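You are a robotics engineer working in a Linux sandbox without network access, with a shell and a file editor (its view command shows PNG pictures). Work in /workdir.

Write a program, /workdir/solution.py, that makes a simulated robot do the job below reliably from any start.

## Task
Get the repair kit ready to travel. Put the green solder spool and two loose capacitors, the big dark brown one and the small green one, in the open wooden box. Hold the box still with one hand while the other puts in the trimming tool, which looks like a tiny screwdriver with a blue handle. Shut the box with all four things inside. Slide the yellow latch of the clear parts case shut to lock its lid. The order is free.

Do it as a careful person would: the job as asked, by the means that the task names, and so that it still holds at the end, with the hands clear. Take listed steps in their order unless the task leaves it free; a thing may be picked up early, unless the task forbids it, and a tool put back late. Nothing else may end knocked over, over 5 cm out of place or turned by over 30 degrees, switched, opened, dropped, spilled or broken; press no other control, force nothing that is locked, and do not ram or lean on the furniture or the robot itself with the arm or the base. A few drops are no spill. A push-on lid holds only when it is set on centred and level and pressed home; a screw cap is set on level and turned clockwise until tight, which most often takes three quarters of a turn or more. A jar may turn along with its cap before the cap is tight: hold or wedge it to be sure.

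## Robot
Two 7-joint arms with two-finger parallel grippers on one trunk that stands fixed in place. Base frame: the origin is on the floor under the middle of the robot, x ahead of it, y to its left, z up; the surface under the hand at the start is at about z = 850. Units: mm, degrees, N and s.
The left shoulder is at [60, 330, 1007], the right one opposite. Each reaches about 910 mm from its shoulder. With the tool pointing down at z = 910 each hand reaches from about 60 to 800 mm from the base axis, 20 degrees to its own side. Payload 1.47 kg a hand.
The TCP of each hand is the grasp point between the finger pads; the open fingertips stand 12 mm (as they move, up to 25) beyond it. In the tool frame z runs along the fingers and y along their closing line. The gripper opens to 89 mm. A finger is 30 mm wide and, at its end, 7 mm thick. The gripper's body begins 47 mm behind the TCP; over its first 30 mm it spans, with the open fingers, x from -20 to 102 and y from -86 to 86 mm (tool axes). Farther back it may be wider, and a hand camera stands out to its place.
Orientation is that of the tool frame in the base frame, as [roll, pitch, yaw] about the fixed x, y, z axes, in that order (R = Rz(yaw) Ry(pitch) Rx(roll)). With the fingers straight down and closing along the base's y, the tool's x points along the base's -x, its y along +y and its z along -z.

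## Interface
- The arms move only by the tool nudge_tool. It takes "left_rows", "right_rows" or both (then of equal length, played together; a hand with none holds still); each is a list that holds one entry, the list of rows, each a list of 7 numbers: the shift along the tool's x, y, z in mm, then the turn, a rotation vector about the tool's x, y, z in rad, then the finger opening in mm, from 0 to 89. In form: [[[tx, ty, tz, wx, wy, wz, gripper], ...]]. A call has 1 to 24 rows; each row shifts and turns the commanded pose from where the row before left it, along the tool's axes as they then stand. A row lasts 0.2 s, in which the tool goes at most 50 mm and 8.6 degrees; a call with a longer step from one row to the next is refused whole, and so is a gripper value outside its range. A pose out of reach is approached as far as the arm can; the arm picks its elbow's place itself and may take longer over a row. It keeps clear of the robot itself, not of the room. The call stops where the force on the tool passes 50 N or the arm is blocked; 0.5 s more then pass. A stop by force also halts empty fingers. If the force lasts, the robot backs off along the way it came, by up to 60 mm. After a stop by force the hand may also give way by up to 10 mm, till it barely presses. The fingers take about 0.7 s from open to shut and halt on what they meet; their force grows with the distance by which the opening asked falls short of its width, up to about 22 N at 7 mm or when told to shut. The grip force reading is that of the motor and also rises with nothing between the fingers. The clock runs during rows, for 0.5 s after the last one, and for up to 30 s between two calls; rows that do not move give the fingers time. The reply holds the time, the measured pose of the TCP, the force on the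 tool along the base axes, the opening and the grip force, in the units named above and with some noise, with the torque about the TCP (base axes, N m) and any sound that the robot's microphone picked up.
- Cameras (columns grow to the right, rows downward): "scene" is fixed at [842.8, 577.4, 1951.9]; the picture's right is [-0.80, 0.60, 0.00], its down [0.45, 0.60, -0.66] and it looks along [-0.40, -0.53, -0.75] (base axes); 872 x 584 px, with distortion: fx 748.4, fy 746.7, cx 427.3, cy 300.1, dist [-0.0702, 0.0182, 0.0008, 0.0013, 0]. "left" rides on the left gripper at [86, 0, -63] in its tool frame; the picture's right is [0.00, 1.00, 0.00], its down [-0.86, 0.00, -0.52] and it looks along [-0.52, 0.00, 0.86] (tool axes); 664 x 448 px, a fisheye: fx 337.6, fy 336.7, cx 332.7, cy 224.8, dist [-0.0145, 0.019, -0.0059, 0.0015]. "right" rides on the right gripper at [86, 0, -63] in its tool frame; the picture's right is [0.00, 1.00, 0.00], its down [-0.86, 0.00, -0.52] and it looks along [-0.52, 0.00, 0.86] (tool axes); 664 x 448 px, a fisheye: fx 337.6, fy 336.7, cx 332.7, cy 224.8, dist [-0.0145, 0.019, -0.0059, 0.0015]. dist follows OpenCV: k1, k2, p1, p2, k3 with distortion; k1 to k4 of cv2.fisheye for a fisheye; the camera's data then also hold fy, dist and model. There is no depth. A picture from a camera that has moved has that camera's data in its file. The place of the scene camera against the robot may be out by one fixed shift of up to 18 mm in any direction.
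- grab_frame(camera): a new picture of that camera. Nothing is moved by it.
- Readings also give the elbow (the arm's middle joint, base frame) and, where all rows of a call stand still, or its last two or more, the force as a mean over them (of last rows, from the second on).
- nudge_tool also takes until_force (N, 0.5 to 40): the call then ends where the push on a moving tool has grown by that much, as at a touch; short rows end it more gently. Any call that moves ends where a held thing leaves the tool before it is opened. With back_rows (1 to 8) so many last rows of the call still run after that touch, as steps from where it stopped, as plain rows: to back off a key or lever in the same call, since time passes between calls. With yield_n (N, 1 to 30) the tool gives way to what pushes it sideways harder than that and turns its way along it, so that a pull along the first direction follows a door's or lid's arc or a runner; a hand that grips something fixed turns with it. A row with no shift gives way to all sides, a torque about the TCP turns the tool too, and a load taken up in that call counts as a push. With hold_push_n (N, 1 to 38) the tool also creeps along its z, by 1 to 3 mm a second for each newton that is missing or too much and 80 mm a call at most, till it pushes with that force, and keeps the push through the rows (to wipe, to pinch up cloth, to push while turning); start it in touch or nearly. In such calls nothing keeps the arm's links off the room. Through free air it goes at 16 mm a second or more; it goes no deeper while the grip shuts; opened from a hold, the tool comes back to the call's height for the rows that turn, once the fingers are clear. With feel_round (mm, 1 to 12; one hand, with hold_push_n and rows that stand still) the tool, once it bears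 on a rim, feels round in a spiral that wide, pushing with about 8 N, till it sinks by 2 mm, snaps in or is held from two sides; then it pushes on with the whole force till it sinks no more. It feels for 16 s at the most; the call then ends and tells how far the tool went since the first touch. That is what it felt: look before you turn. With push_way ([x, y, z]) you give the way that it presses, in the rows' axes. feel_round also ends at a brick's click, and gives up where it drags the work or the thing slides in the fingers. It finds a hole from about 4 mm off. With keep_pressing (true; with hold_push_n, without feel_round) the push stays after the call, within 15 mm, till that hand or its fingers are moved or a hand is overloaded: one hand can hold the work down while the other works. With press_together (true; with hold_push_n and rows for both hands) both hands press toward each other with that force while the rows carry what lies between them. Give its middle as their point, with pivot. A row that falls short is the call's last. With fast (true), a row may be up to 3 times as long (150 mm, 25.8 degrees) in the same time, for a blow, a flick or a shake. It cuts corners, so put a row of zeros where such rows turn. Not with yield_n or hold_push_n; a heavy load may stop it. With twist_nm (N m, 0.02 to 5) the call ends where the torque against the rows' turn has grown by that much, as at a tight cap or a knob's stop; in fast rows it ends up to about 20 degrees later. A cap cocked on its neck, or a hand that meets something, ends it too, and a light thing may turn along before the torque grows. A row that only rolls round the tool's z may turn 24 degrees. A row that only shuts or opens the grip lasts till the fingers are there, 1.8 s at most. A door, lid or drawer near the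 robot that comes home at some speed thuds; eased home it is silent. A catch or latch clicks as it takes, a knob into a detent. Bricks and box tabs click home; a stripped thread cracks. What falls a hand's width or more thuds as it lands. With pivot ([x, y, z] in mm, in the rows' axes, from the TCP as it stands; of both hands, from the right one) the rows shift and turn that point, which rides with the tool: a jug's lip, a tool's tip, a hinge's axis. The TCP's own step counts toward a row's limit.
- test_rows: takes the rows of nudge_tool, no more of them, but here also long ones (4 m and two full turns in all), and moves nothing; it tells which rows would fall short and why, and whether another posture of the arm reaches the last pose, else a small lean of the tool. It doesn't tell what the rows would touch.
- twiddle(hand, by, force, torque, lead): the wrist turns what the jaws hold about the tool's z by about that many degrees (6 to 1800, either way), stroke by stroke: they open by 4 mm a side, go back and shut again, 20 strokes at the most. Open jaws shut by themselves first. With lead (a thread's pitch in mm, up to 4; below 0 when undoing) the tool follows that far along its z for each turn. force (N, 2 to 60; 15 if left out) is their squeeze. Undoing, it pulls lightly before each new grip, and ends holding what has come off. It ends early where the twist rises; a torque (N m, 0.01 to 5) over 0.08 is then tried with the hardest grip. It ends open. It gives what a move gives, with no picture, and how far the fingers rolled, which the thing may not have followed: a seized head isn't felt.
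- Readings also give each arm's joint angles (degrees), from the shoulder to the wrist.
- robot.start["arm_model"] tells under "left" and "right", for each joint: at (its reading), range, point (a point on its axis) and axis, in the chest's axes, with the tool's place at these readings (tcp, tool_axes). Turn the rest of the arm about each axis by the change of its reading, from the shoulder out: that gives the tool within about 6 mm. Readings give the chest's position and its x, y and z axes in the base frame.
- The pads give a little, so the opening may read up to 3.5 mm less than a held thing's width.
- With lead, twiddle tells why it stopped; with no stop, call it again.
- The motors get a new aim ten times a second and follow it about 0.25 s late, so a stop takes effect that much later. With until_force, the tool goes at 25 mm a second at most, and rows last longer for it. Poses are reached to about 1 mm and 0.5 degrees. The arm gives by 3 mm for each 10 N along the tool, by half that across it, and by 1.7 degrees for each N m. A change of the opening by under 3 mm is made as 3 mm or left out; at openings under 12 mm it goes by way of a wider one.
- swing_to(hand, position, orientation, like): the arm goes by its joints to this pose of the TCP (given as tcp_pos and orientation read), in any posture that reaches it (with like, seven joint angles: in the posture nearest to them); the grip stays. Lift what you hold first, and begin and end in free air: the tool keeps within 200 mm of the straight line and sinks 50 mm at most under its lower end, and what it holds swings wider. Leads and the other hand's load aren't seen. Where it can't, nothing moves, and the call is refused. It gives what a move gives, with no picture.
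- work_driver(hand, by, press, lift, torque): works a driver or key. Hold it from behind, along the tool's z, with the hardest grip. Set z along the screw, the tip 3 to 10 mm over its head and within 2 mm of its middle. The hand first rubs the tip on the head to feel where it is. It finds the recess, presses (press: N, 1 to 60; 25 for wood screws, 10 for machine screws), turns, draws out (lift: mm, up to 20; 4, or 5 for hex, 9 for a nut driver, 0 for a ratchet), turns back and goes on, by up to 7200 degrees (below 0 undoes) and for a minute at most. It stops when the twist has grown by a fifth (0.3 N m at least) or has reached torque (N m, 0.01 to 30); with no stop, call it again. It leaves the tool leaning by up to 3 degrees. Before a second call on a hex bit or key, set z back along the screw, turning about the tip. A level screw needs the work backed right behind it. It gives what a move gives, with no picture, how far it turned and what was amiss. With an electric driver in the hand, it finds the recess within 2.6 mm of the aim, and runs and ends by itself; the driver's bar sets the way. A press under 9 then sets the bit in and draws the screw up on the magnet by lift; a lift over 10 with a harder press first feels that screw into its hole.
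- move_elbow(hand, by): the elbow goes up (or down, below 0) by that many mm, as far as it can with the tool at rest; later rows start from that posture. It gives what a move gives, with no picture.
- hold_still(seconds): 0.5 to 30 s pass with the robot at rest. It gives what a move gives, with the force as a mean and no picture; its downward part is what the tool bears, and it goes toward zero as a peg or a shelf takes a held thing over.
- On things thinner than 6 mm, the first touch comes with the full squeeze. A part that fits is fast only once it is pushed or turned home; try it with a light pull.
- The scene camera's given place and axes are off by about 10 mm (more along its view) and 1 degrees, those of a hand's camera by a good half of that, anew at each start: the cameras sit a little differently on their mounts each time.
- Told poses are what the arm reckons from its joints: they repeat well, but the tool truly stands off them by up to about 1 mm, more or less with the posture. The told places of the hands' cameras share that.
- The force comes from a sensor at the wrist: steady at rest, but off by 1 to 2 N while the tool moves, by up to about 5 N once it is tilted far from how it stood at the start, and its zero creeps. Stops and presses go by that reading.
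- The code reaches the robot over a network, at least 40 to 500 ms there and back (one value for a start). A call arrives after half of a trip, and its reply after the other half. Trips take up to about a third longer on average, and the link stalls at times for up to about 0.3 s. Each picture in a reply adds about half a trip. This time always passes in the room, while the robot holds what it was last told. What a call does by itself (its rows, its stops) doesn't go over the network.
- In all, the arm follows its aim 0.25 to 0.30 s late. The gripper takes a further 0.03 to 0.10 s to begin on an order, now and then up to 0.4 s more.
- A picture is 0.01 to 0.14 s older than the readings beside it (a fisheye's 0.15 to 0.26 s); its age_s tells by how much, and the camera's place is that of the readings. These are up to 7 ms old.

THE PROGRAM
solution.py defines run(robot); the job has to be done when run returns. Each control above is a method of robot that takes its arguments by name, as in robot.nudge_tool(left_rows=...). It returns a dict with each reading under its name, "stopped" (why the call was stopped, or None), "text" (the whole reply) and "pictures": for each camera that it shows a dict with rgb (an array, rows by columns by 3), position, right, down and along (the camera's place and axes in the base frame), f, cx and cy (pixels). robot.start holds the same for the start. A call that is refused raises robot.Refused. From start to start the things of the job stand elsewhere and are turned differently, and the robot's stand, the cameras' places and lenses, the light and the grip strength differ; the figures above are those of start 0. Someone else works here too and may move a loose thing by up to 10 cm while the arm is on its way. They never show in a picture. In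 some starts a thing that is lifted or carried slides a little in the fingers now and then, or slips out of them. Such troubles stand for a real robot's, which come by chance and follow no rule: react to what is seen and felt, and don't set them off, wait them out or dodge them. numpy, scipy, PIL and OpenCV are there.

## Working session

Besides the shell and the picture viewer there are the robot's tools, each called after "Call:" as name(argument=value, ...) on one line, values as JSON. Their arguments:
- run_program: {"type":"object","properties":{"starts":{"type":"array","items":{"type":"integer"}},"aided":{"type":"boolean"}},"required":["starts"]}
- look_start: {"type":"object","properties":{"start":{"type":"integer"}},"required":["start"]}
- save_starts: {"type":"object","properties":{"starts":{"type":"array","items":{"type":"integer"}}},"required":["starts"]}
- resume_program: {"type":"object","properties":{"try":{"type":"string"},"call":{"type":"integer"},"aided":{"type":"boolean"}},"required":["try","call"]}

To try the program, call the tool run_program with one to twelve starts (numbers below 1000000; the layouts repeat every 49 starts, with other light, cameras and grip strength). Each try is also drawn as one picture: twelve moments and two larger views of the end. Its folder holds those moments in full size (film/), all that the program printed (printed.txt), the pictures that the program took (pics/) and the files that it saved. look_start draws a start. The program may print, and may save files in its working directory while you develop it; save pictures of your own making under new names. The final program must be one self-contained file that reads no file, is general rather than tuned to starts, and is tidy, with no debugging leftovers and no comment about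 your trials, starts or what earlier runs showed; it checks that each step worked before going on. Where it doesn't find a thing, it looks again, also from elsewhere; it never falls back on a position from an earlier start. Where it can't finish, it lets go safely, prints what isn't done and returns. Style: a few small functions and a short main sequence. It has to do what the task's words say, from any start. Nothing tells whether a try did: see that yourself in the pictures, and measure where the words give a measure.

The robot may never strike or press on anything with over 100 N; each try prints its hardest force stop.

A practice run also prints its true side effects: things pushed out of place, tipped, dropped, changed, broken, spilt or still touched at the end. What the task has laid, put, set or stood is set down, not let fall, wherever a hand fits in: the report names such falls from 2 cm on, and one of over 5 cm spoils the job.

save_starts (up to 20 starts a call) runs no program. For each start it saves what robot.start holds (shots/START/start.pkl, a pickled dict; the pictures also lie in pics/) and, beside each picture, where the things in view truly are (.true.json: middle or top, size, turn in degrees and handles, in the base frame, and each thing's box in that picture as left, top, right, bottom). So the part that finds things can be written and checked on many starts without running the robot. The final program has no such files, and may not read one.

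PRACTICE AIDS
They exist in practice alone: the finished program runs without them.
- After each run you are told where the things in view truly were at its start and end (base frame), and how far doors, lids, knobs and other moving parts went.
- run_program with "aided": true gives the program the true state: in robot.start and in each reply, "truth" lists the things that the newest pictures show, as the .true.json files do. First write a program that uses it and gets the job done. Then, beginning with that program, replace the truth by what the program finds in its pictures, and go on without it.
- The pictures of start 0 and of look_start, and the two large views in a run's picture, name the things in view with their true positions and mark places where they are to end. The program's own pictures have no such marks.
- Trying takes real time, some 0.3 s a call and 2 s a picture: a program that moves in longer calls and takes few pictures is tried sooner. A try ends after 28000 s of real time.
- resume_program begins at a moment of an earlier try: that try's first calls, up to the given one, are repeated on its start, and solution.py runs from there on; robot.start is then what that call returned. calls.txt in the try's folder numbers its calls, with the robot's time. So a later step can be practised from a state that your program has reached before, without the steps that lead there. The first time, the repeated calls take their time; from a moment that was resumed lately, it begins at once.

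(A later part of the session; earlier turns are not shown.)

View /workdir/runs/030_start56/film.png

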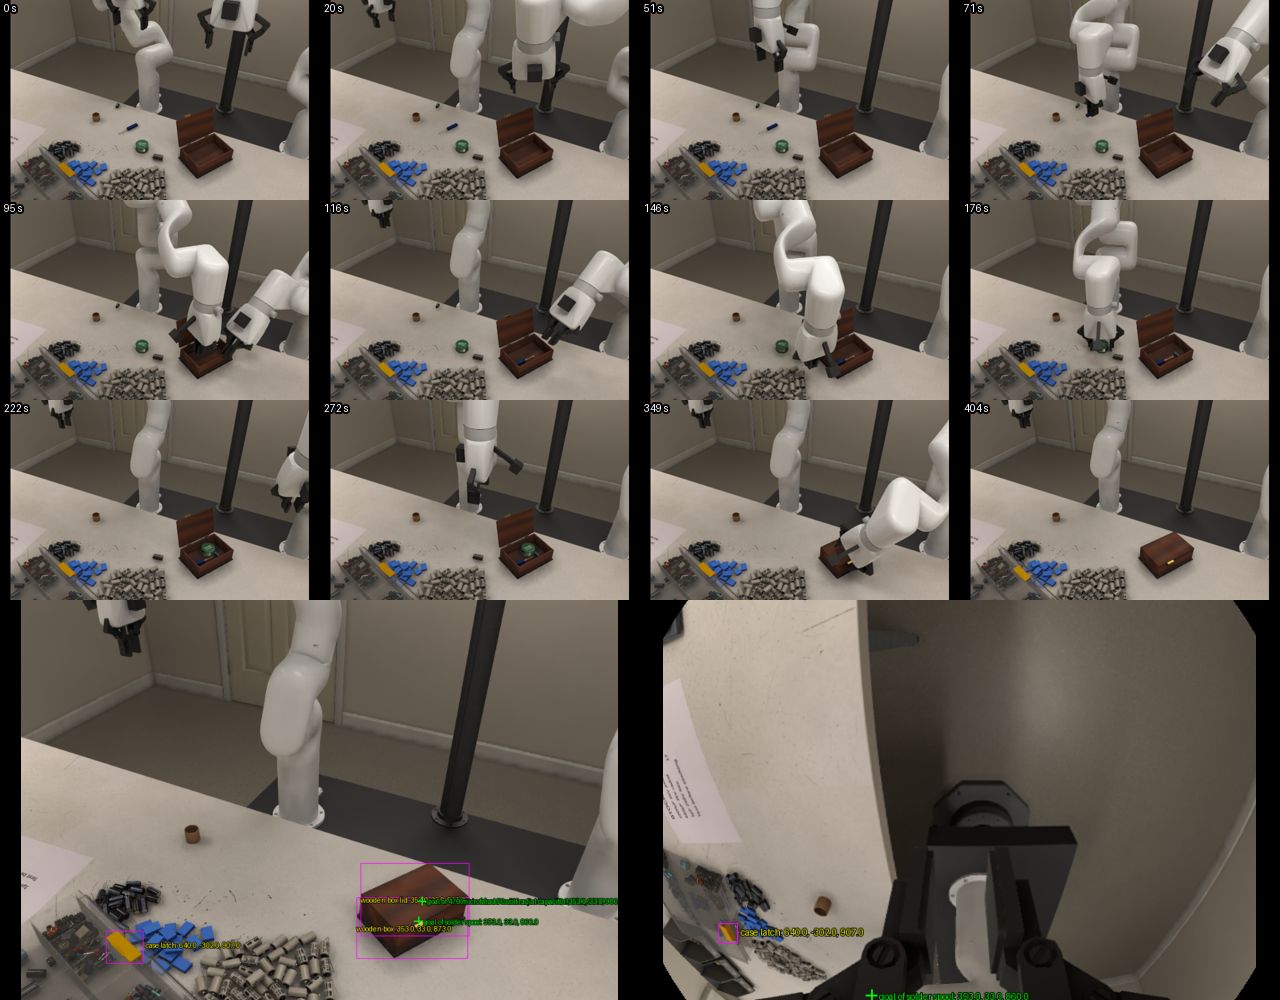

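Call:
run_program(starts=[56,61,64,65,66,67,68,69,70,71])

```text
start 56: the program ran to its end; ended at 344 s after 148 calls; force stops 0; side effects: none; picture: runs/031_start56/film.png
truly, at the start (base frame, mm): solder spool middle [406.0, -175.0, 861.0], turned 110.0 degrees; wooden box top [353.0, 33.0, 860.0], turned 58.0 degrees; 4700 microfarad radial capacitor middle [424.0, -110.0, 859.0], turned -77.0 degrees; wooden box middle [353.0, 33.0, 873.0], turned 58.0 degrees; 470 microfarad 50 volt radial capacitor middle [245.0, -382.0, 856.0], turned 13.0 degrees; trimming tool middle [344.0, -269.0, 854.0], turned -24.0 degrees; wooden box lid middle [319.0, -21.0, 942.0], turned to 105.0 degrees (shut 0.0, open 105.0); case latch middle [624.0, -299.0, 907.0], slid to 0.0 (shut 12.0, open 0.0); empty label core middle [350.0, -410.0, 863.0], turned -90.0 degrees; 1000 microfarad axial capacitor middle [478.0, -65.0, 862.0], turned 22.0 degrees; 1000 microfarad axial capacitor middle [475.0, -98.0, 857.0], turned -27.0 degrees; 1000 microfarad axial capacitor middle [489.0, -78.0, 857.0], turned -160.0 degrees; 1000 microfarad axial capacitor middle [510.0, -47.0, 858.0], turned 33.0 degrees; 1000 microfarad axial capacitor middle [521.0, -61.0, 857.0], turned 30.0 degrees; 1000 microfarad axial capacitor middle [511.0, -88.0, 857.0], turned 44.0 degrees; 1000 microfarad axial capacitor middle [498.0, -114.0, 858.0], turned -14.0 degrees
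truly, at the end (base frame, mm): solder spool middle [331.0, 31.0, 871.0], turned 140.0 degrees; wooden box top [353.0, 33.0, 860.0], turned 57.0 degrees; 4700 microfarad radial capacitor middle [374.0, 2.0, 872.0], turned -125.0 degrees; wooden box middle [353.0, 33.0, 873.0], turned 57.0 degrees; 470 microfarad 50 volt radial capacitor middle [333.0, 70.0, 866.0], turned 58.0 degrees; trimming tool middle [379.0, 30.0, 864.0], turned 144.0 degrees; wooden box lid middle [353.0, 33.0, 900.0], turned to -0.0 degrees (shut 0.0, open 105.0); case latch middle [639.0, -302.0, 907.0], slid to 12.5 (shut 12.0, open 0.0)
truly, parts that move: wooden box lid turns from 0 (shut) to 105 (open) degrees: 105 at the start, -0 to 105 on the way, -0 at the end; case latch slides from 12 (shut) to 0 (open) mm: 0 at the start, 0 to 12.5 on the way, 12.5 at the end; tester switch slides from 0 (shut) to 14 (open) mm: 0 at the start, 0 to 0 on the way, 0 at the end; tester start key slides from 0 (shut) to 2 (open) mm: -0 at the start, -0 to -0 on the way, -0 at the end; tester dial turns from 0 (shut) to 120 (open) degrees: 0 at the start, 0 to 0 on the way, 0 at the end; parts case lid turns from 0 (shut) to 180 (open) degrees: -0 at the start, -0 to -0 on the way, -0 at the end
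The repair kit is ready to travel.
cpu 20 calls 149

start 61: the program ran to its end; ended at 331 s after 146 calls; force stops 0; side effects: none; picture: runs/031_start61/film.png
truly, at the start (base frame, mm): solder spool middle [259.0, 34.0, 861.0], turned 149.0 degrees; wooden box top [271.0, 175.0, 860.0], turned 171.0 degrees; 4700 microfarad radial capacitor middle [226.0, -235.0, 859.0], turned -166.0 degrees; wooden box middle [271.0, 175.0, 873.0], turned 171.0 degrees; 470 microfarad 50 volt radial capacitor middle [331.0, 14.0, 856.0], turned 113.0 degrees; trimming tool middle [367.0, -228.0, 854.0], turned 71.0 degrees; wooden box lid middle [334.0, 166.0, 942.0], turned to 105.0 degrees (shut 0.0, open 105.0); case latch middle [574.0, -249.0, 907.0], slid to 0.0 (shut 12.0, open 0.0); 1000 microfarad axial capacitor middle [450.0, -84.0, 857.0], turned -14.0 degrees; 1000 microfarad axial capacitor middle [473.0, -119.0, 857.0], turned -26.0 degrees; 1000 microfarad axial capacitor middle [425.0, -48.0, 857.0], turned -27.0 degrees; 1000 microfarad axial capacitor middle [448.0, -64.0, 858.0], turned -14.0 degrees; 1000 microfarad axial capacitor middle [476.0, -104.0, 860.0], turned 157.0 degrees; 1000 microfarad axial capacitor middle [492.0, -135.0, 860.0], turned 46.0 degrees; 1000 microfarad axial capacitor middle [474.0, -75.0, 857.0], turned -25.0 degrees; film capacitor middle [486.0, -194.0, 854.0], turned -136.0 degrees
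truly, at the end (base frame, mm): solder spool middle [286.0, 191.0, 871.0], turned 22.0 degrees; wooden box top [272.0, 176.0, 860.0], turned 171.0 degrees; 4700 microfarad radial capacitor middle [282.0, 139.0, 872.0], turned -9.0 degrees; wooden box middle [272.0, 176.0, 873.0], turned 171.0 degrees; 470 microfarad 50 volt radial capacitor middle [268.0, 224.0, 866.0], turned -44.0 degrees; trimming tool middle [257.0, 157.0, 864.0], turned 84.0 degrees; wooden box lid middle [271.0, 176.0, 900.0], turned to -0.0 degrees (shut 0.0, open 105.0); case latch middle [589.0, -252.0, 907.0], slid to 12.4 (shut 12.0, open 0.0); tester cover middle [464.0, 622.0, 920.0], turned to -0.0 degrees (shut 0.0, open 100.0)
truly, parts that move: wooden box lid turns from 0 (shut) to 105 (open) degrees: 105 at the start, -0 to 105 on the way, -0 at the end; case latch slides from 12 (shut) to 0 (open) mm: 0 at the start, 0 to 12.5 on the way, 12.4 at the end; parts scale tare button slides from 0 (shut) to 2 (open) mm: -0 at the start, -0 to -0 on the way, -0 at the end; tester cover turns from 0 (shut) to 100 (open) degrees: -0 at the start, -0 to -0 on the way, -0 at the end; tester switch slides from 0 (shut) to 14 (open) mm: 0 at the start, 0 to 0 on the way, 0 at the end; parts case lid turns from 0 (shut) to 180 (open) degrees: -0 at the start, -0 to -0 on the way, -0 at the end
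The repair kit is ready to travel.
cpu 19 calls 147

start 64: the program ran to its end; ended at 335 s after 149 calls; force stops 0; side effects: none; picture: runs/031_start64/film.png
truly, at the start (base frame, mm): solder spool middle [357.0, 49.0, 861.0], turned -85.0 degrees; wooden box top [348.0, 196.0, 860.0], turned 136.0 degrees; 4700 microfarad radial capacitor middle [282.0, -39.0, 859.0], turned 55.0 degrees; wooden box middle [348.0, 196.0, 873.0], turned 136.0 degrees; 470 microfarad 50 volt radial capacitor middle [415.0, -262.0, 856.0], turned -126.0 degrees; trimming tool middle [434.0, -360.0, 854.0], turned -60.0 degrees; wooden box lid middle [394.0, 151.0, 942.0], turned to 105.0 degrees (shut 0.0, open 105.0); case latch middle [624.0, -199.0, 907.0], slid to 0.0 (shut 12.0, open 0.0); empty label core middle [350.0, -310.0, 863.0], turned -90.0 degrees; 1000 microfarad axial capacitor middle [478.0, 35.0, 862.0], turned 22.0 degrees; 1000 microfarad axial capacitor middle [510.0, 53.0, 858.0], turned 33.0 degrees; 1000 microfarad axial capacitor middle [489.0, 22.0, 857.0], turned -160.0 degrees; film capacitor middle [536.0, -144.0, 854.0], turned -136.0 degrees; 1000 microfarad axial capacitor middle [475.0, 2.0, 857.0], turned -27.0 degrees; 1000 microfarad axial capacitor middle [523.0, -69.0, 857.0], turned -26.0 degrees; 680 microfarad radial capacitor middle [501.0, -290.0, 856.0], turned -95.0 degrees
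truly, at the end (base frame, mm): solder spool middle [370.0, 199.0, 871.0], turned 91.0 degrees; wooden box top [349.0, 196.0, 860.0], turned 135.0 degrees; 4700 microfarad radial capacitor middle [336.0, 160.0, 872.0], turned -46.0 degrees; wooden box middle [349.0, 196.0, 873.0], turned 135.0 degrees; 470 microfarad 50 volt radial capacitor middle [362.0, 228.0, 866.0], turned -33.0 degrees; trimming tool middle [326.0, 190.0, 864.0], turned 49.0 degrees; wooden box lid middle [349.0, 197.0, 900.0], turned to -0.0 degrees (shut 0.0, open 105.0); case latch middle [638.0, -202.0, 907.0], slid to 12.5 (shut 12.0, open 0.0)
truly, parts that move: wooden box lid turns from 0 (shut) to 105 (open) degrees: 105 at the start, -0 to 105 on the way, -0 at the end; case latch slides from 12 (shut) to 0 (open) mm: 0 at the start, 0 to 12.5 on the way, 12.5 at the end; parts case lid turns from 0 (shut) to 180 (open) degrees: -0 at the start, -0 to -0 on the way, -0 at the end
The repair kit is ready to travel.
cpu 20 calls 150

start 65: the program ran to its end; ended at 314 s after 145 calls; force stops 0; side effects: none; picture: runs/031_start65/film.png
truly, at the start (base frame, mm): solder spool middle [385.0, -144.0, 861.0], turned 139.0 degrees; wooden box top [298.0, 89.0, 860.0], turned 153.0 degrees; 4700 microfarad radial capacitor middle [376.0, -209.0, 859.0], turned 166.0 degrees; wooden box middle [298.0, 89.0, 873.0], turned 153.0 degrees; 470 microfarad 50 volt radial capacitor middle [235.0, -228.0, 856.0], turned 132.0 degrees; trimming tool middle [330.0, -217.0, 854.0], turned -89.0 degrees; wooden box lid middle [355.0, 60.0, 942.0], turned to 105.0 degrees (shut 0.0, open 105.0); case latch middle [624.0, -249.0, 907.0], slid to 0.0 (shut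 12.0, open 0.0); empty label core middle [350.0, -360.0, 863.0], turned -90.0 degrees; 1000 microfarad axial capacitor middle [500.0, -84.0, 857.0], turned -14.0 degrees; 1000 microfarad axial capacitor middle [523.0, -119.0, 857.0], turned -26.0 degrees; 1000 microfarad axial capacitor middle [475.0, -48.0, 857.0], turned -27.0 degrees; film capacitor middle [536.0, -194.0, 854.0], turned -136.0 degrees; 1000 microfarad axial capacitor middle [498.0, -64.0, 858.0], turned -14.0 degrees; 1000 microfarad axial capacitor middle [526.0, -104.0, 860.0], turned 157.0 degrees; 1000 microfarad axial capacitor middle [542.0, -135.0, 860.0], turned 46.0 degrees
truly, at the end (base frame, mm): solder spool middle [301.0, 65.0, 871.0], turned -97.0 degrees; wooden box top [299.0, 88.0, 860.0], turned 153.0 degrees; 4700 microfarad radial capacitor middle [328.0, 111.0, 869.0], turned -28.0 degrees; wooden box middle [299.0, 88.0, 873.0], turned 153.0 degrees; 470 microfarad 50 volt radial capacitor middle [267.0, 61.0, 866.0], turned -27.0 degrees; trimming tool middle [295.0, 113.0, 864.0], turned -120.0 degrees; wooden box lid middle [299.0, 89.0, 900.0], turned to -0.0 degrees (shut 0.0, open 105.0); case latch middle [639.0, -251.0, 907.0], slid to 12.5 (shut 12.0, open 0.0)
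truly, parts that move: wooden box lid turns from 0 (shut) to 105 (open) degrees: 105 at the start, -0 to 105 on the way, -0 at the end; case latch slides from 12 (shut) to 0 (open) mm: 0 at the start, 0 to 12.5 on the way, 12.5 at the end; tester switch slides from 0 (shut) to 14 (open) mm: 0 at the start, 0 to 0 on the way, 0 at the end; parts case lid turns from 0 (shut) to 180 (open) degrees: -0 at the start, -0 to -0 on the way, -0 at the end
The repair kit is ready to travel.
cpu 47 calls 146

start 66: the program ran to its end; ended at 327 s after 143 calls; force stops 0; side effects: none; picture: runs/031_start66/film.png
truly, at the start (base frame, mm): solder spool middle [449.0, -66.0, 861.0], turned 78.0 degrees; wooden box top [379.0, 375.0, 860.0], turned -120.0 degrees; 4700 microfarad radial capacitor middle [389.0, 44.0, 859.0], turned 147.0 degrees; wooden box middle [379.0, 375.0, 873.0], turned -120.0 degrees; 470 microfarad 50 volt radial capacitor middle [403.0, -29.0, 856.0], turned 88.0 degrees; trimming tool middle [341.0, -217.0, 854.0], turned 95.0 degrees; wooden box lid middle [411.0, 431.0, 942.0], turned to 105.0 degrees (shut 0.0, open 105.0); case latch middle [674.0, -199.0, 907.0], slid to 0.0 (shut 12.0, open 0.0); 1000 microfarad axial capacitor middle [525.0, 2.0, 857.0], turned -27.0 degrees; 1000 microfarad axial capacitor middle [550.0, -34.0, 857.0], turned -14.0 degrees; 1000 microfarad axial capacitor middle [548.0, -14.0, 858.0], turned -14.0 degrees; 1000 microfarad axial capacitor middle [528.0, 35.0, 862.0], turned 22.0 degrees; 1000 microfarad axial capacitor middle [539.0, 22.0, 857.0], turned -160.0 degrees; 1000 microfarad axial capacitor middle [573.0, -69.0, 857.0], turned -26.0 degrees; 1000 microfarad axial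 capacitor middle [576.0, -54.0, 860.0], turned 157.0 degrees; 1000 microfarad axial capacitor middle [561.0, 12.0, 857.0], turned 44.0 degrees
truly, at the end (base frame, mm): solder spool middle [370.0, 394.0, 874.0], turned 4.0 degrees; wooden box top [380.0, 376.0, 860.0], turned -120.0 degrees; 4700 microfarad radial capacitor middle [415.0, 373.0, 879.0], turned 60.0 degrees; wooden box middle [380.0, 376.0, 873.0], turned -120.0 degrees; 470 microfarad 50 volt radial capacitor middle [338.0, 374.0, 866.0], turned 87.0 degrees; trimming tool middle [400.0, 376.0, 865.0], turned 139.0 degrees; wooden box lid middle [380.0, 375.0, 900.0], turned to -0.0 degrees (shut 0.0, open 105.0); case latch middle [688.0, -202.0, 907.0], slid to 12.5 (shut 12.0, open 0.0)
truly, parts that move: wooden box lid turns from 0 (shut) to 105 (open) degrees: 105 at the start, -0 to 105 on the way, -0 at the end; case latch slides from 12 (shut) to 0 (open) mm: 0 at the start, 0 to 12.5 on the way, 12.5 at the end; tester switch slides from 0 (shut) to 14 (open) mm: 0 at the start, 0 to 0 on the way, 0 at the end; tester start key slides from 0 (shut) to 2 (open) mm: -0 at the start, -0 to -0 on the way, -0 at the end; tester dial turns from 0 (shut) to 120 (open) degrees: 0 at the start, 0 to 0 on the way, 0 at the end; tester cover turns from 0 (shut) to 100 (open) degrees: -0 at the start, -0 to -0 on the way, -0 at the end; parts scale tare button slides from 0 (shut) to 2 (open) mm: -0 at the start, -0 to -0 on the way, -0 at the end; parts case lid turns from 0 (shut) to 180 (open) degrees: -0 at the start, -0 to -0 on the way, -0 at the end
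The repair kit is ready to travel.
cpu 56 calls 144

start 67: the program ran to its end; ended at 305 s after 146 calls; force stops 0; side effects: none; picture: runs/031_start67/film.png
truly, at the start (base frame, mm): solder spool middle [449.0, -21.0, 861.0], turned -163.0 degrees; wooden box top [385.0, 123.0, 860.0], turned -51.0 degrees; 4700 microfarad radial capacitor middle [345.0, -60.0, 859.0], turned -101.0 degrees; wooden box middle [385.0, 123.0, 873.0], turned -51.0 degrees; 470 microfarad 50 volt radial capacitor middle [461.0, -227.0, 856.0], turned 4.0 degrees; trimming tool middle [337.0, -279.0, 854.0], turned 68.0 degrees; wooden box lid middle [344.0, 172.0, 942.0], turned to 105.0 degrees (shut 0.0, open 105.0); case latch middle [674.0, -199.0, 907.0], slid to 0.0 (shut 12.0, open 0.0); empty label core middle [400.0, -310.0, 863.0], turned -90.0 degrees; 1000 microfarad axial capacitor middle [528.0, 35.0, 862.0], turned 22.0 degrees; 1000 microfarad axial capacitor middle [525.0, 2.0, 857.0], turned -27.0 degrees; 1000 microfarad axial capacitor middle [539.0, 22.0, 857.0], turned -160.0 degrees; 1000 microfarad axial capacitor middle [560.0, 53.0, 858.0], turned 33.0 degrees; 1000 microfarad axial capacitor middle [571.0, 39.0, 857.0], turned 30.0 degrees; 1000 microfarad axial capacitor middle [561.0, 12.0, 857.0], turned 44.0 degrees; 1000 microfarad axial capacitor middle [548.0, -14.0, 858.0], turned -14.0 degrees
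truly, at the end (base frame, mm): solder spool middle [391.0, 146.0, 871.0], turned -168.0 degrees; wooden box top [384.0, 123.0, 860.0], turned -51.0 degrees; 4700 microfarad radial capacitor middle [353.0, 109.0, 869.0], turned -52.0 degrees; wooden box middle [384.0, 123.0, 873.0], turned -51.0 degrees; 470 microfarad 50 volt radial capacitor middle [427.0, 129.0, 866.0], turned -50.0 degrees; trimming tool middle [376.0, 98.0, 864.0], turned 36.0 degrees; wooden box lid middle [384.0, 123.0, 900.0], turned to -0.0 degrees (shut 0.0, open 105.0); case latch middle [688.0, -201.0, 907.0], slid to 12.5 (shut 12.0, open 0.0)
truly, parts that move: wooden box lid turns from 0 (shut) to 105 (open) degrees: 105 at the start, -0 to 105 on the way, -0 at the end; case latch slides from 12 (shut) to 0 (open) mm: 0 at the start, 0 to 12.5 on the way, 12.5 at the end; parts case lid turns from 0 (shut) to 180 (open) degrees: -0 at the start, -0 to -0 on the way, -0 at the end
The repair kit is ready to travel.
cpu 21 calls 147

start 68: the program ran to its end; ended at 300 s after 151 calls; force stops 0; side effects: none; picture: runs/031_start68/film.png
truly, at the start (base frame, mm): solder spool middle [460.0, -220.0, 861.0], turned -8.0 degrees; wooden box top [494.0, 138.0, 860.0], turned -113.0 degrees; 4700 microfarad radial capacitor middle [298.0, -43.0, 859.0], turned 144.0 degrees; wooden box middle [494.0, 138.0, 873.0], turned -113.0 degrees; 470 microfarad 50 volt radial capacitor middle [410.0, -312.0, 856.0], turned -63.0 degrees; trimming tool middle [383.0, -161.0, 854.0], turned -82.0 degrees; wooden box lid middle [519.0, 197.0, 942.0], turned to 105.0 degrees (shut 0.0, open 105.0); case latch middle [674.0, -249.0, 907.0], slid to 0.0 (shut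 12.0, open 0.0); empty label core middle [400.0, -360.0, 863.0], turned -90.0 degrees; 680 microfarad radial capacitor middle [551.0, -340.0, 856.0], turned -95.0 degrees; 1000 microfarad axial capacitor middle [525.0, -48.0, 857.0], turned -27.0 degrees; 1000 microfarad axial capacitor middle [550.0, -84.0, 857.0], turned -14.0 degrees; 680 microfarad radial capacitor middle [567.0, -332.0, 856.0], turned -82.0 degrees; film capacitor middle [586.0, -194.0, 854.0], turned -136.0 degrees; 1000 microfarad axial capacitor middle [573.0, -119.0, 857.0], turned -26.0 degrees; 1000 microfarad axial capacitor middle [548.0, -64.0, 858.0], turned -14.0 degrees
truly, at the end (base frame, mm): solder spool middle [486.0, 158.0, 871.0], turned -61.0 degrees; wooden box top [495.0, 140.0, 860.0], turned -113.0 degrees; 4700 microfarad radial capacitor middle [534.0, 140.0, 872.0], turned 65.0 degrees; wooden box middle [495.0, 140.0, 873.0], turned -113.0 degrees; 470 microfarad 50 volt radial capacitor middle [454.0, 134.0, 866.0], turned -113.0 degrees; trimming tool middle [512.0, 120.0, 864.0], turned 160.0 degrees; wooden box lid middle [495.0, 140.0, 900.0], turned to -0.0 degrees (shut 0.0, open 105.0); case latch middle [688.0, -252.0, 907.0], slid to 12.5 (shut 12.0, open 0.0)
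truly, parts that move: wooden box lid turns from 0 (shut) to 105 (open) degrees: 105 at the start, -0 to 105 on the way, -0 at the end; case latch slides from 12 (shut) to 0 (open) mm: 0 at the start, 0 to 12.5 on the way, 12.5 at the end; tester switch slides from 0 (shut) to 14 (open) mm: 0 at the start, 0 to 0 on the way, 0 at the end; tester start key slides from 0 (shut) to 2 (open) mm: -0 at the start, -0 to -0 on the way, -0 at the end; parts case lid turns from 0 (shut) to 180 (open) degrees: -0 at the start, -0 to -0 on the way, -0 at the end
The repair kit is ready to travel.
cpu 29 calls 152

start 69: the program ran to its end; ended at 312 s after 146 calls; force stops 0; side effects: none; picture: runs/031_start69/film.png
truly, at the start (base frame, mm): solder spool middle [437.0, 7.0, 861.0], turned 5.0 degrees; wooden box top [328.0, 135.0, 860.0], turned -81.0 degrees; 4700 microfarad radial capacitor middle [273.0, -47.0, 859.0], turned 115.0 degrees; wooden box middle [328.0, 135.0, 873.0], turned -81.0 degrees; 470 microfarad 50 volt radial capacitor middle [400.0, -98.0, 856.0], turned -42.0 degrees; trimming tool middle [280.0, -189.0, 854.0], turned 94.0 degrees; wooden box lid middle [318.0, 198.0, 942.0], turned to 105.0 degrees (shut 0.0, open 105.0); case latch middle [674.0, -249.0, 907.0], slid to 0.0 (shut 12.0, open 0.0); empty label core middle [400.0, -360.0, 863.0], turned -90.0 degrees; 1000 microfarad axial capacitor middle [525.0, -48.0, 857.0], turned -27.0 degrees; 1000 microfarad axial capacitor middle [550.0, -84.0, 857.0], turned -14.0 degrees; 1000 microfarad axial capacitor middle [573.0, -119.0, 857.0], turned -26.0 degrees; 1000 microfarad axial capacitor middle [548.0, -64.0, 858.0], turned -14.0 degrees; film capacitor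 middle [586.0, -194.0, 854.0], turned -136.0 degrees; 680 microfarad radial capacitor middle [551.0, -340.0, 856.0], turned -95.0 degrees; 1000 microfarad axial capacitor middle [576.0, -104.0, 860.0], turned 157.0 degrees
truly, at the end (base frame, mm): solder spool middle [310.0, 146.0, 871.0], turned -32.0 degrees; wooden box top [328.0, 136.0, 860.0], turned -82.0 degrees; 4700 microfarad radial capacitor middle [360.0, 155.0, 869.0], turned 98.0 degrees; wooden box middle [328.0, 136.0, 873.0], turned -82.0 degrees; 470 microfarad 50 volt radial capacitor middle [293.0, 109.0, 866.0], turned -82.0 degrees; trimming tool middle [352.0, 125.0, 864.0], turned -168.0 degrees; wooden box lid middle [328.0, 136.0, 900.0], turned to -0.0 degrees (shut 0.0, open 105.0); case latch middle [689.0, -252.0, 907.0], slid to 12.5 (shut 12.0, open 0.0)
truly, parts that move: wooden box lid turns from 0 (shut) to 105 (open) degrees: 105 at the start, -0 to 105 on the way, -0 at the end; case latch slides from 12 (shut) to 0 (open) mm: 0 at the start, 0 to 12.5 on the way, 12.5 at the end; tester switch slides from 0 (shut) to 14 (open) mm: 0 at the start, 0 to 0 on the way, 0 at the end; parts case lid turns from 0 (shut) to 180 (open) degrees: -0 at the start, -0 to -0 on the way, -0 at the end
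The repair kit is ready to travel.
cpu 19 calls 147

start 70: the program ran to its end; ended at 327 s after 151 calls; force stops 0; side effects: none; picture: runs/031_start70/film.png
truly, at the start (base frame, mm): solder spool middle [236.0, 16.0, 861.0], turned 118.0 degrees; wooden box top [358.0, 332.0, 860.0], turned -88.0 degrees; 4700 microfarad radial capacitor middle [303.0, -275.0, 859.0], turned 137.0 degrees; wooden box middle [358.0, 332.0, 873.0], turned -88.0 degrees; 470 microfarad 50 volt radial capacitor middle [242.0, -355.0, 856.0], turned 68.0 degrees; trimming tool middle [350.0, -147.0, 854.0], turned 47.0 degrees; wooden box lid middle [355.0, 396.0, 942.0], turned to 105.0 degrees (shut 0.0, open 105.0); case latch middle [624.0, -249.0, 907.0], slid to 0.0 (shut 12.0, open 0.0); 1000 microfarad axial capacitor middle [475.0, -48.0, 857.0], turned -27.0 degrees; 1000 microfarad axial capacitor middle [500.0, -84.0, 857.0], turned -14.0 degrees; 1000 microfarad axial capacitor middle [498.0, -64.0, 858.0], turned -14.0 degrees; 1000 microfarad axial capacitor middle [478.0, -15.0, 862.0], turned 22.0 degrees; 1000 microfarad axial capacitor middle [489.0, -28.0, 857.0], turned -160.0 degrees; 1000 microfarad axial capacitor middle [523.0, -119.0, 857.0], turned -26.0 degrees; 1000 microfarad axial capacitor middle [526.0, -104.0, 860.0], turned 157.0 degrees; 1000 microfarad axial capacitor middle [511.0, -38.0, 857.0], turned 44.0 degrees
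truly, at the end (base frame, mm): solder spool middle [340.0, 344.0, 871.0], turned 85.0 degrees; wooden box top [359.0, 332.0, 860.0], turned -88.0 degrees; 4700 microfarad radial capacitor middle [393.0, 349.0, 872.0], turned 93.0 degrees; wooden box middle [359.0, 332.0, 873.0], turned -88.0 degrees; 470 microfarad 50 volt radial capacitor middle [323.0, 308.0, 866.0], turned -88.0 degrees; trimming tool middle [381.0, 321.0, 864.0], turned -177.0 degrees; wooden box lid middle [359.0, 332.0, 900.0], turned to -0.0 degrees (shut 0.0, open 105.0); case latch middle [638.0, -252.0, 907.0], slid to 12.4 (shut 12.0, open 0.0)
truly, parts that move: wooden box lid turns from 0 (shut) to 105 (open) degrees: 105 at the start, -0 to 105 on the way, -0 at the end; case latch slides from 12 (shut) to 0 (open) mm: 0 at the start, 0 to 12.5 on the way, 12.4 at the end; tester switch slides from 0 (shut) to 14 (open) mm: 0 at the start, 0 to 0 on the way, 0 at the end; tester cover turns from 0 (shut) to 100 (open) degrees: -0 at the start, -0 to -0 on the way, -0 at the end; tester start key slides from 0 (shut) to 2 (open) mm: -0 at the start, -0 to -0 on the way, -0 at the end; parts scale tare button slides from 0 (shut) to 2 (open) mm: -0 at the start, -0 to -0 on the way, -0 at the end; tester dial turns from 0 (shut) to 120 (open) degrees: 0 at the start, 0 to 0 on the way, 0 at the end; parts case lid turns from 0 (shut) to 180 (open) degrees: -0 at the start, -0 to -0 on the way, -0 at the end
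The repair kit is ready to travel.
cpu 46 calls 152

start 71: the program ran to its end; ended at 446 s after 206 calls; force stops 0; side effects: none; picture: runs/031_start71/film.png
truly, at the start (base frame, mm): solder spool middle [348.0, -48.0, 861.0], turned 152.0 degrees; wooden box top [418.0, 234.0, 860.0], turned 167.0 degrees; 4700 microfarad radial capacitor middle [411.0, 86.0, 859.0], turned 178.0 degrees; wooden box middle [418.0, 234.0, 873.0], turned 167.0 degrees; 470 microfarad 50 volt radial capacitor middle [230.0, -369.0, 856.0], turned 80.0 degrees; trimming tool middle [324.0, -229.0, 854.0], turned -36.0 degrees; wooden box lid middle [480.0, 219.0, 942.0], turned to 105.0 degrees (shut 0.0, open 105.0); case latch middle [624.0, -249.0, 907.0], slid to 0.0 (shut 12.0, open 0.0); 1000 microfarad axial capacitor middle [478.0, -15.0, 862.0], turned 22.0 degrees; 1000 microfarad axial capacitor middle [475.0, -48.0, 857.0], turned -27.0 degrees; 1000 microfarad axial capacitor middle [500.0, -84.0, 857.0], turned -14.0 degrees; 1000 microfarad axial capacitor middle [510.0, 3.0, 858.0], turned 33.0 degrees; 1000 microfarad axial capacitor middle [523.0, -119.0, 857.0], turned -26.0 degrees; 1000 microfarad axial capacitor middle [498.0, -64.0, 858.0], turned -14.0 degrees; 1000 microfarad axial capacitor middle [489.0, -28.0, 857.0], turned -160.0 degrees; 1000 microfarad axial capacitor middle [526.0, -104.0, 860.0], turned 157.0 degrees
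truly, at the end (base frame, mm): solder spool middle [517.0, 205.0, 871.0], turned 6.0 degrees; wooden box top [512.0, 230.0, 860.0], turned 162.0 degrees; 4700 microfarad radial capacitor middle [538.0, 257.0, 869.0], turned -21.0 degrees; wooden box middle [512.0, 230.0, 873.0], turned 162.0 degrees; 470 microfarad 50 volt radial capacitor middle [513.0, 170.0, 866.0], turned -12.0 degrees; trimming tool middle [506.0, 251.0, 864.0], turned -111.0 degrees; wooden box lid middle [511.0, 230.0, 900.0], turned to -0.0 degrees (shut 0.0, open 105.0); case latch middle [638.0, -252.0, 907.0], slid to 12.5 (shut 12.0, open 0.0)
truly, parts that move: wooden box lid turns from 0 (shut) to 105 (open) degrees: 105 at the start, -0 to 105 on the way, -0 at the end; case latch slides from 12 (shut) to 0 (open) mm: 0 at the start, 0 to 12.5 on the way, 12.5 at the end; tester switch slides from 0 (shut) to 14 (open) mm: 0 at the start, 0 to 0 on the way, 0 at the end; tester cover turns from 0 (shut) to 100 (open) degrees: -0 at the start, -0 to -0 on the way, -0 at the end; tester dial turns from 0 (shut) to 120 (open) degrees: 0 at the start, 0 to 0 on the way, 0 at the end; tester start key slides from 0 (shut) to 2 (open) mm: -0 at the start, -0 to -0 on the way, -0 at the end; parts case lid turns from 0 (shut) to 180 (open) degrees: -0 at the start, -0 to -0 on the way, -0 at the end
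pack: the fingers did not get hold of the box's wall
The repair kit is ready to travel.
cpu 33 calls 207
```

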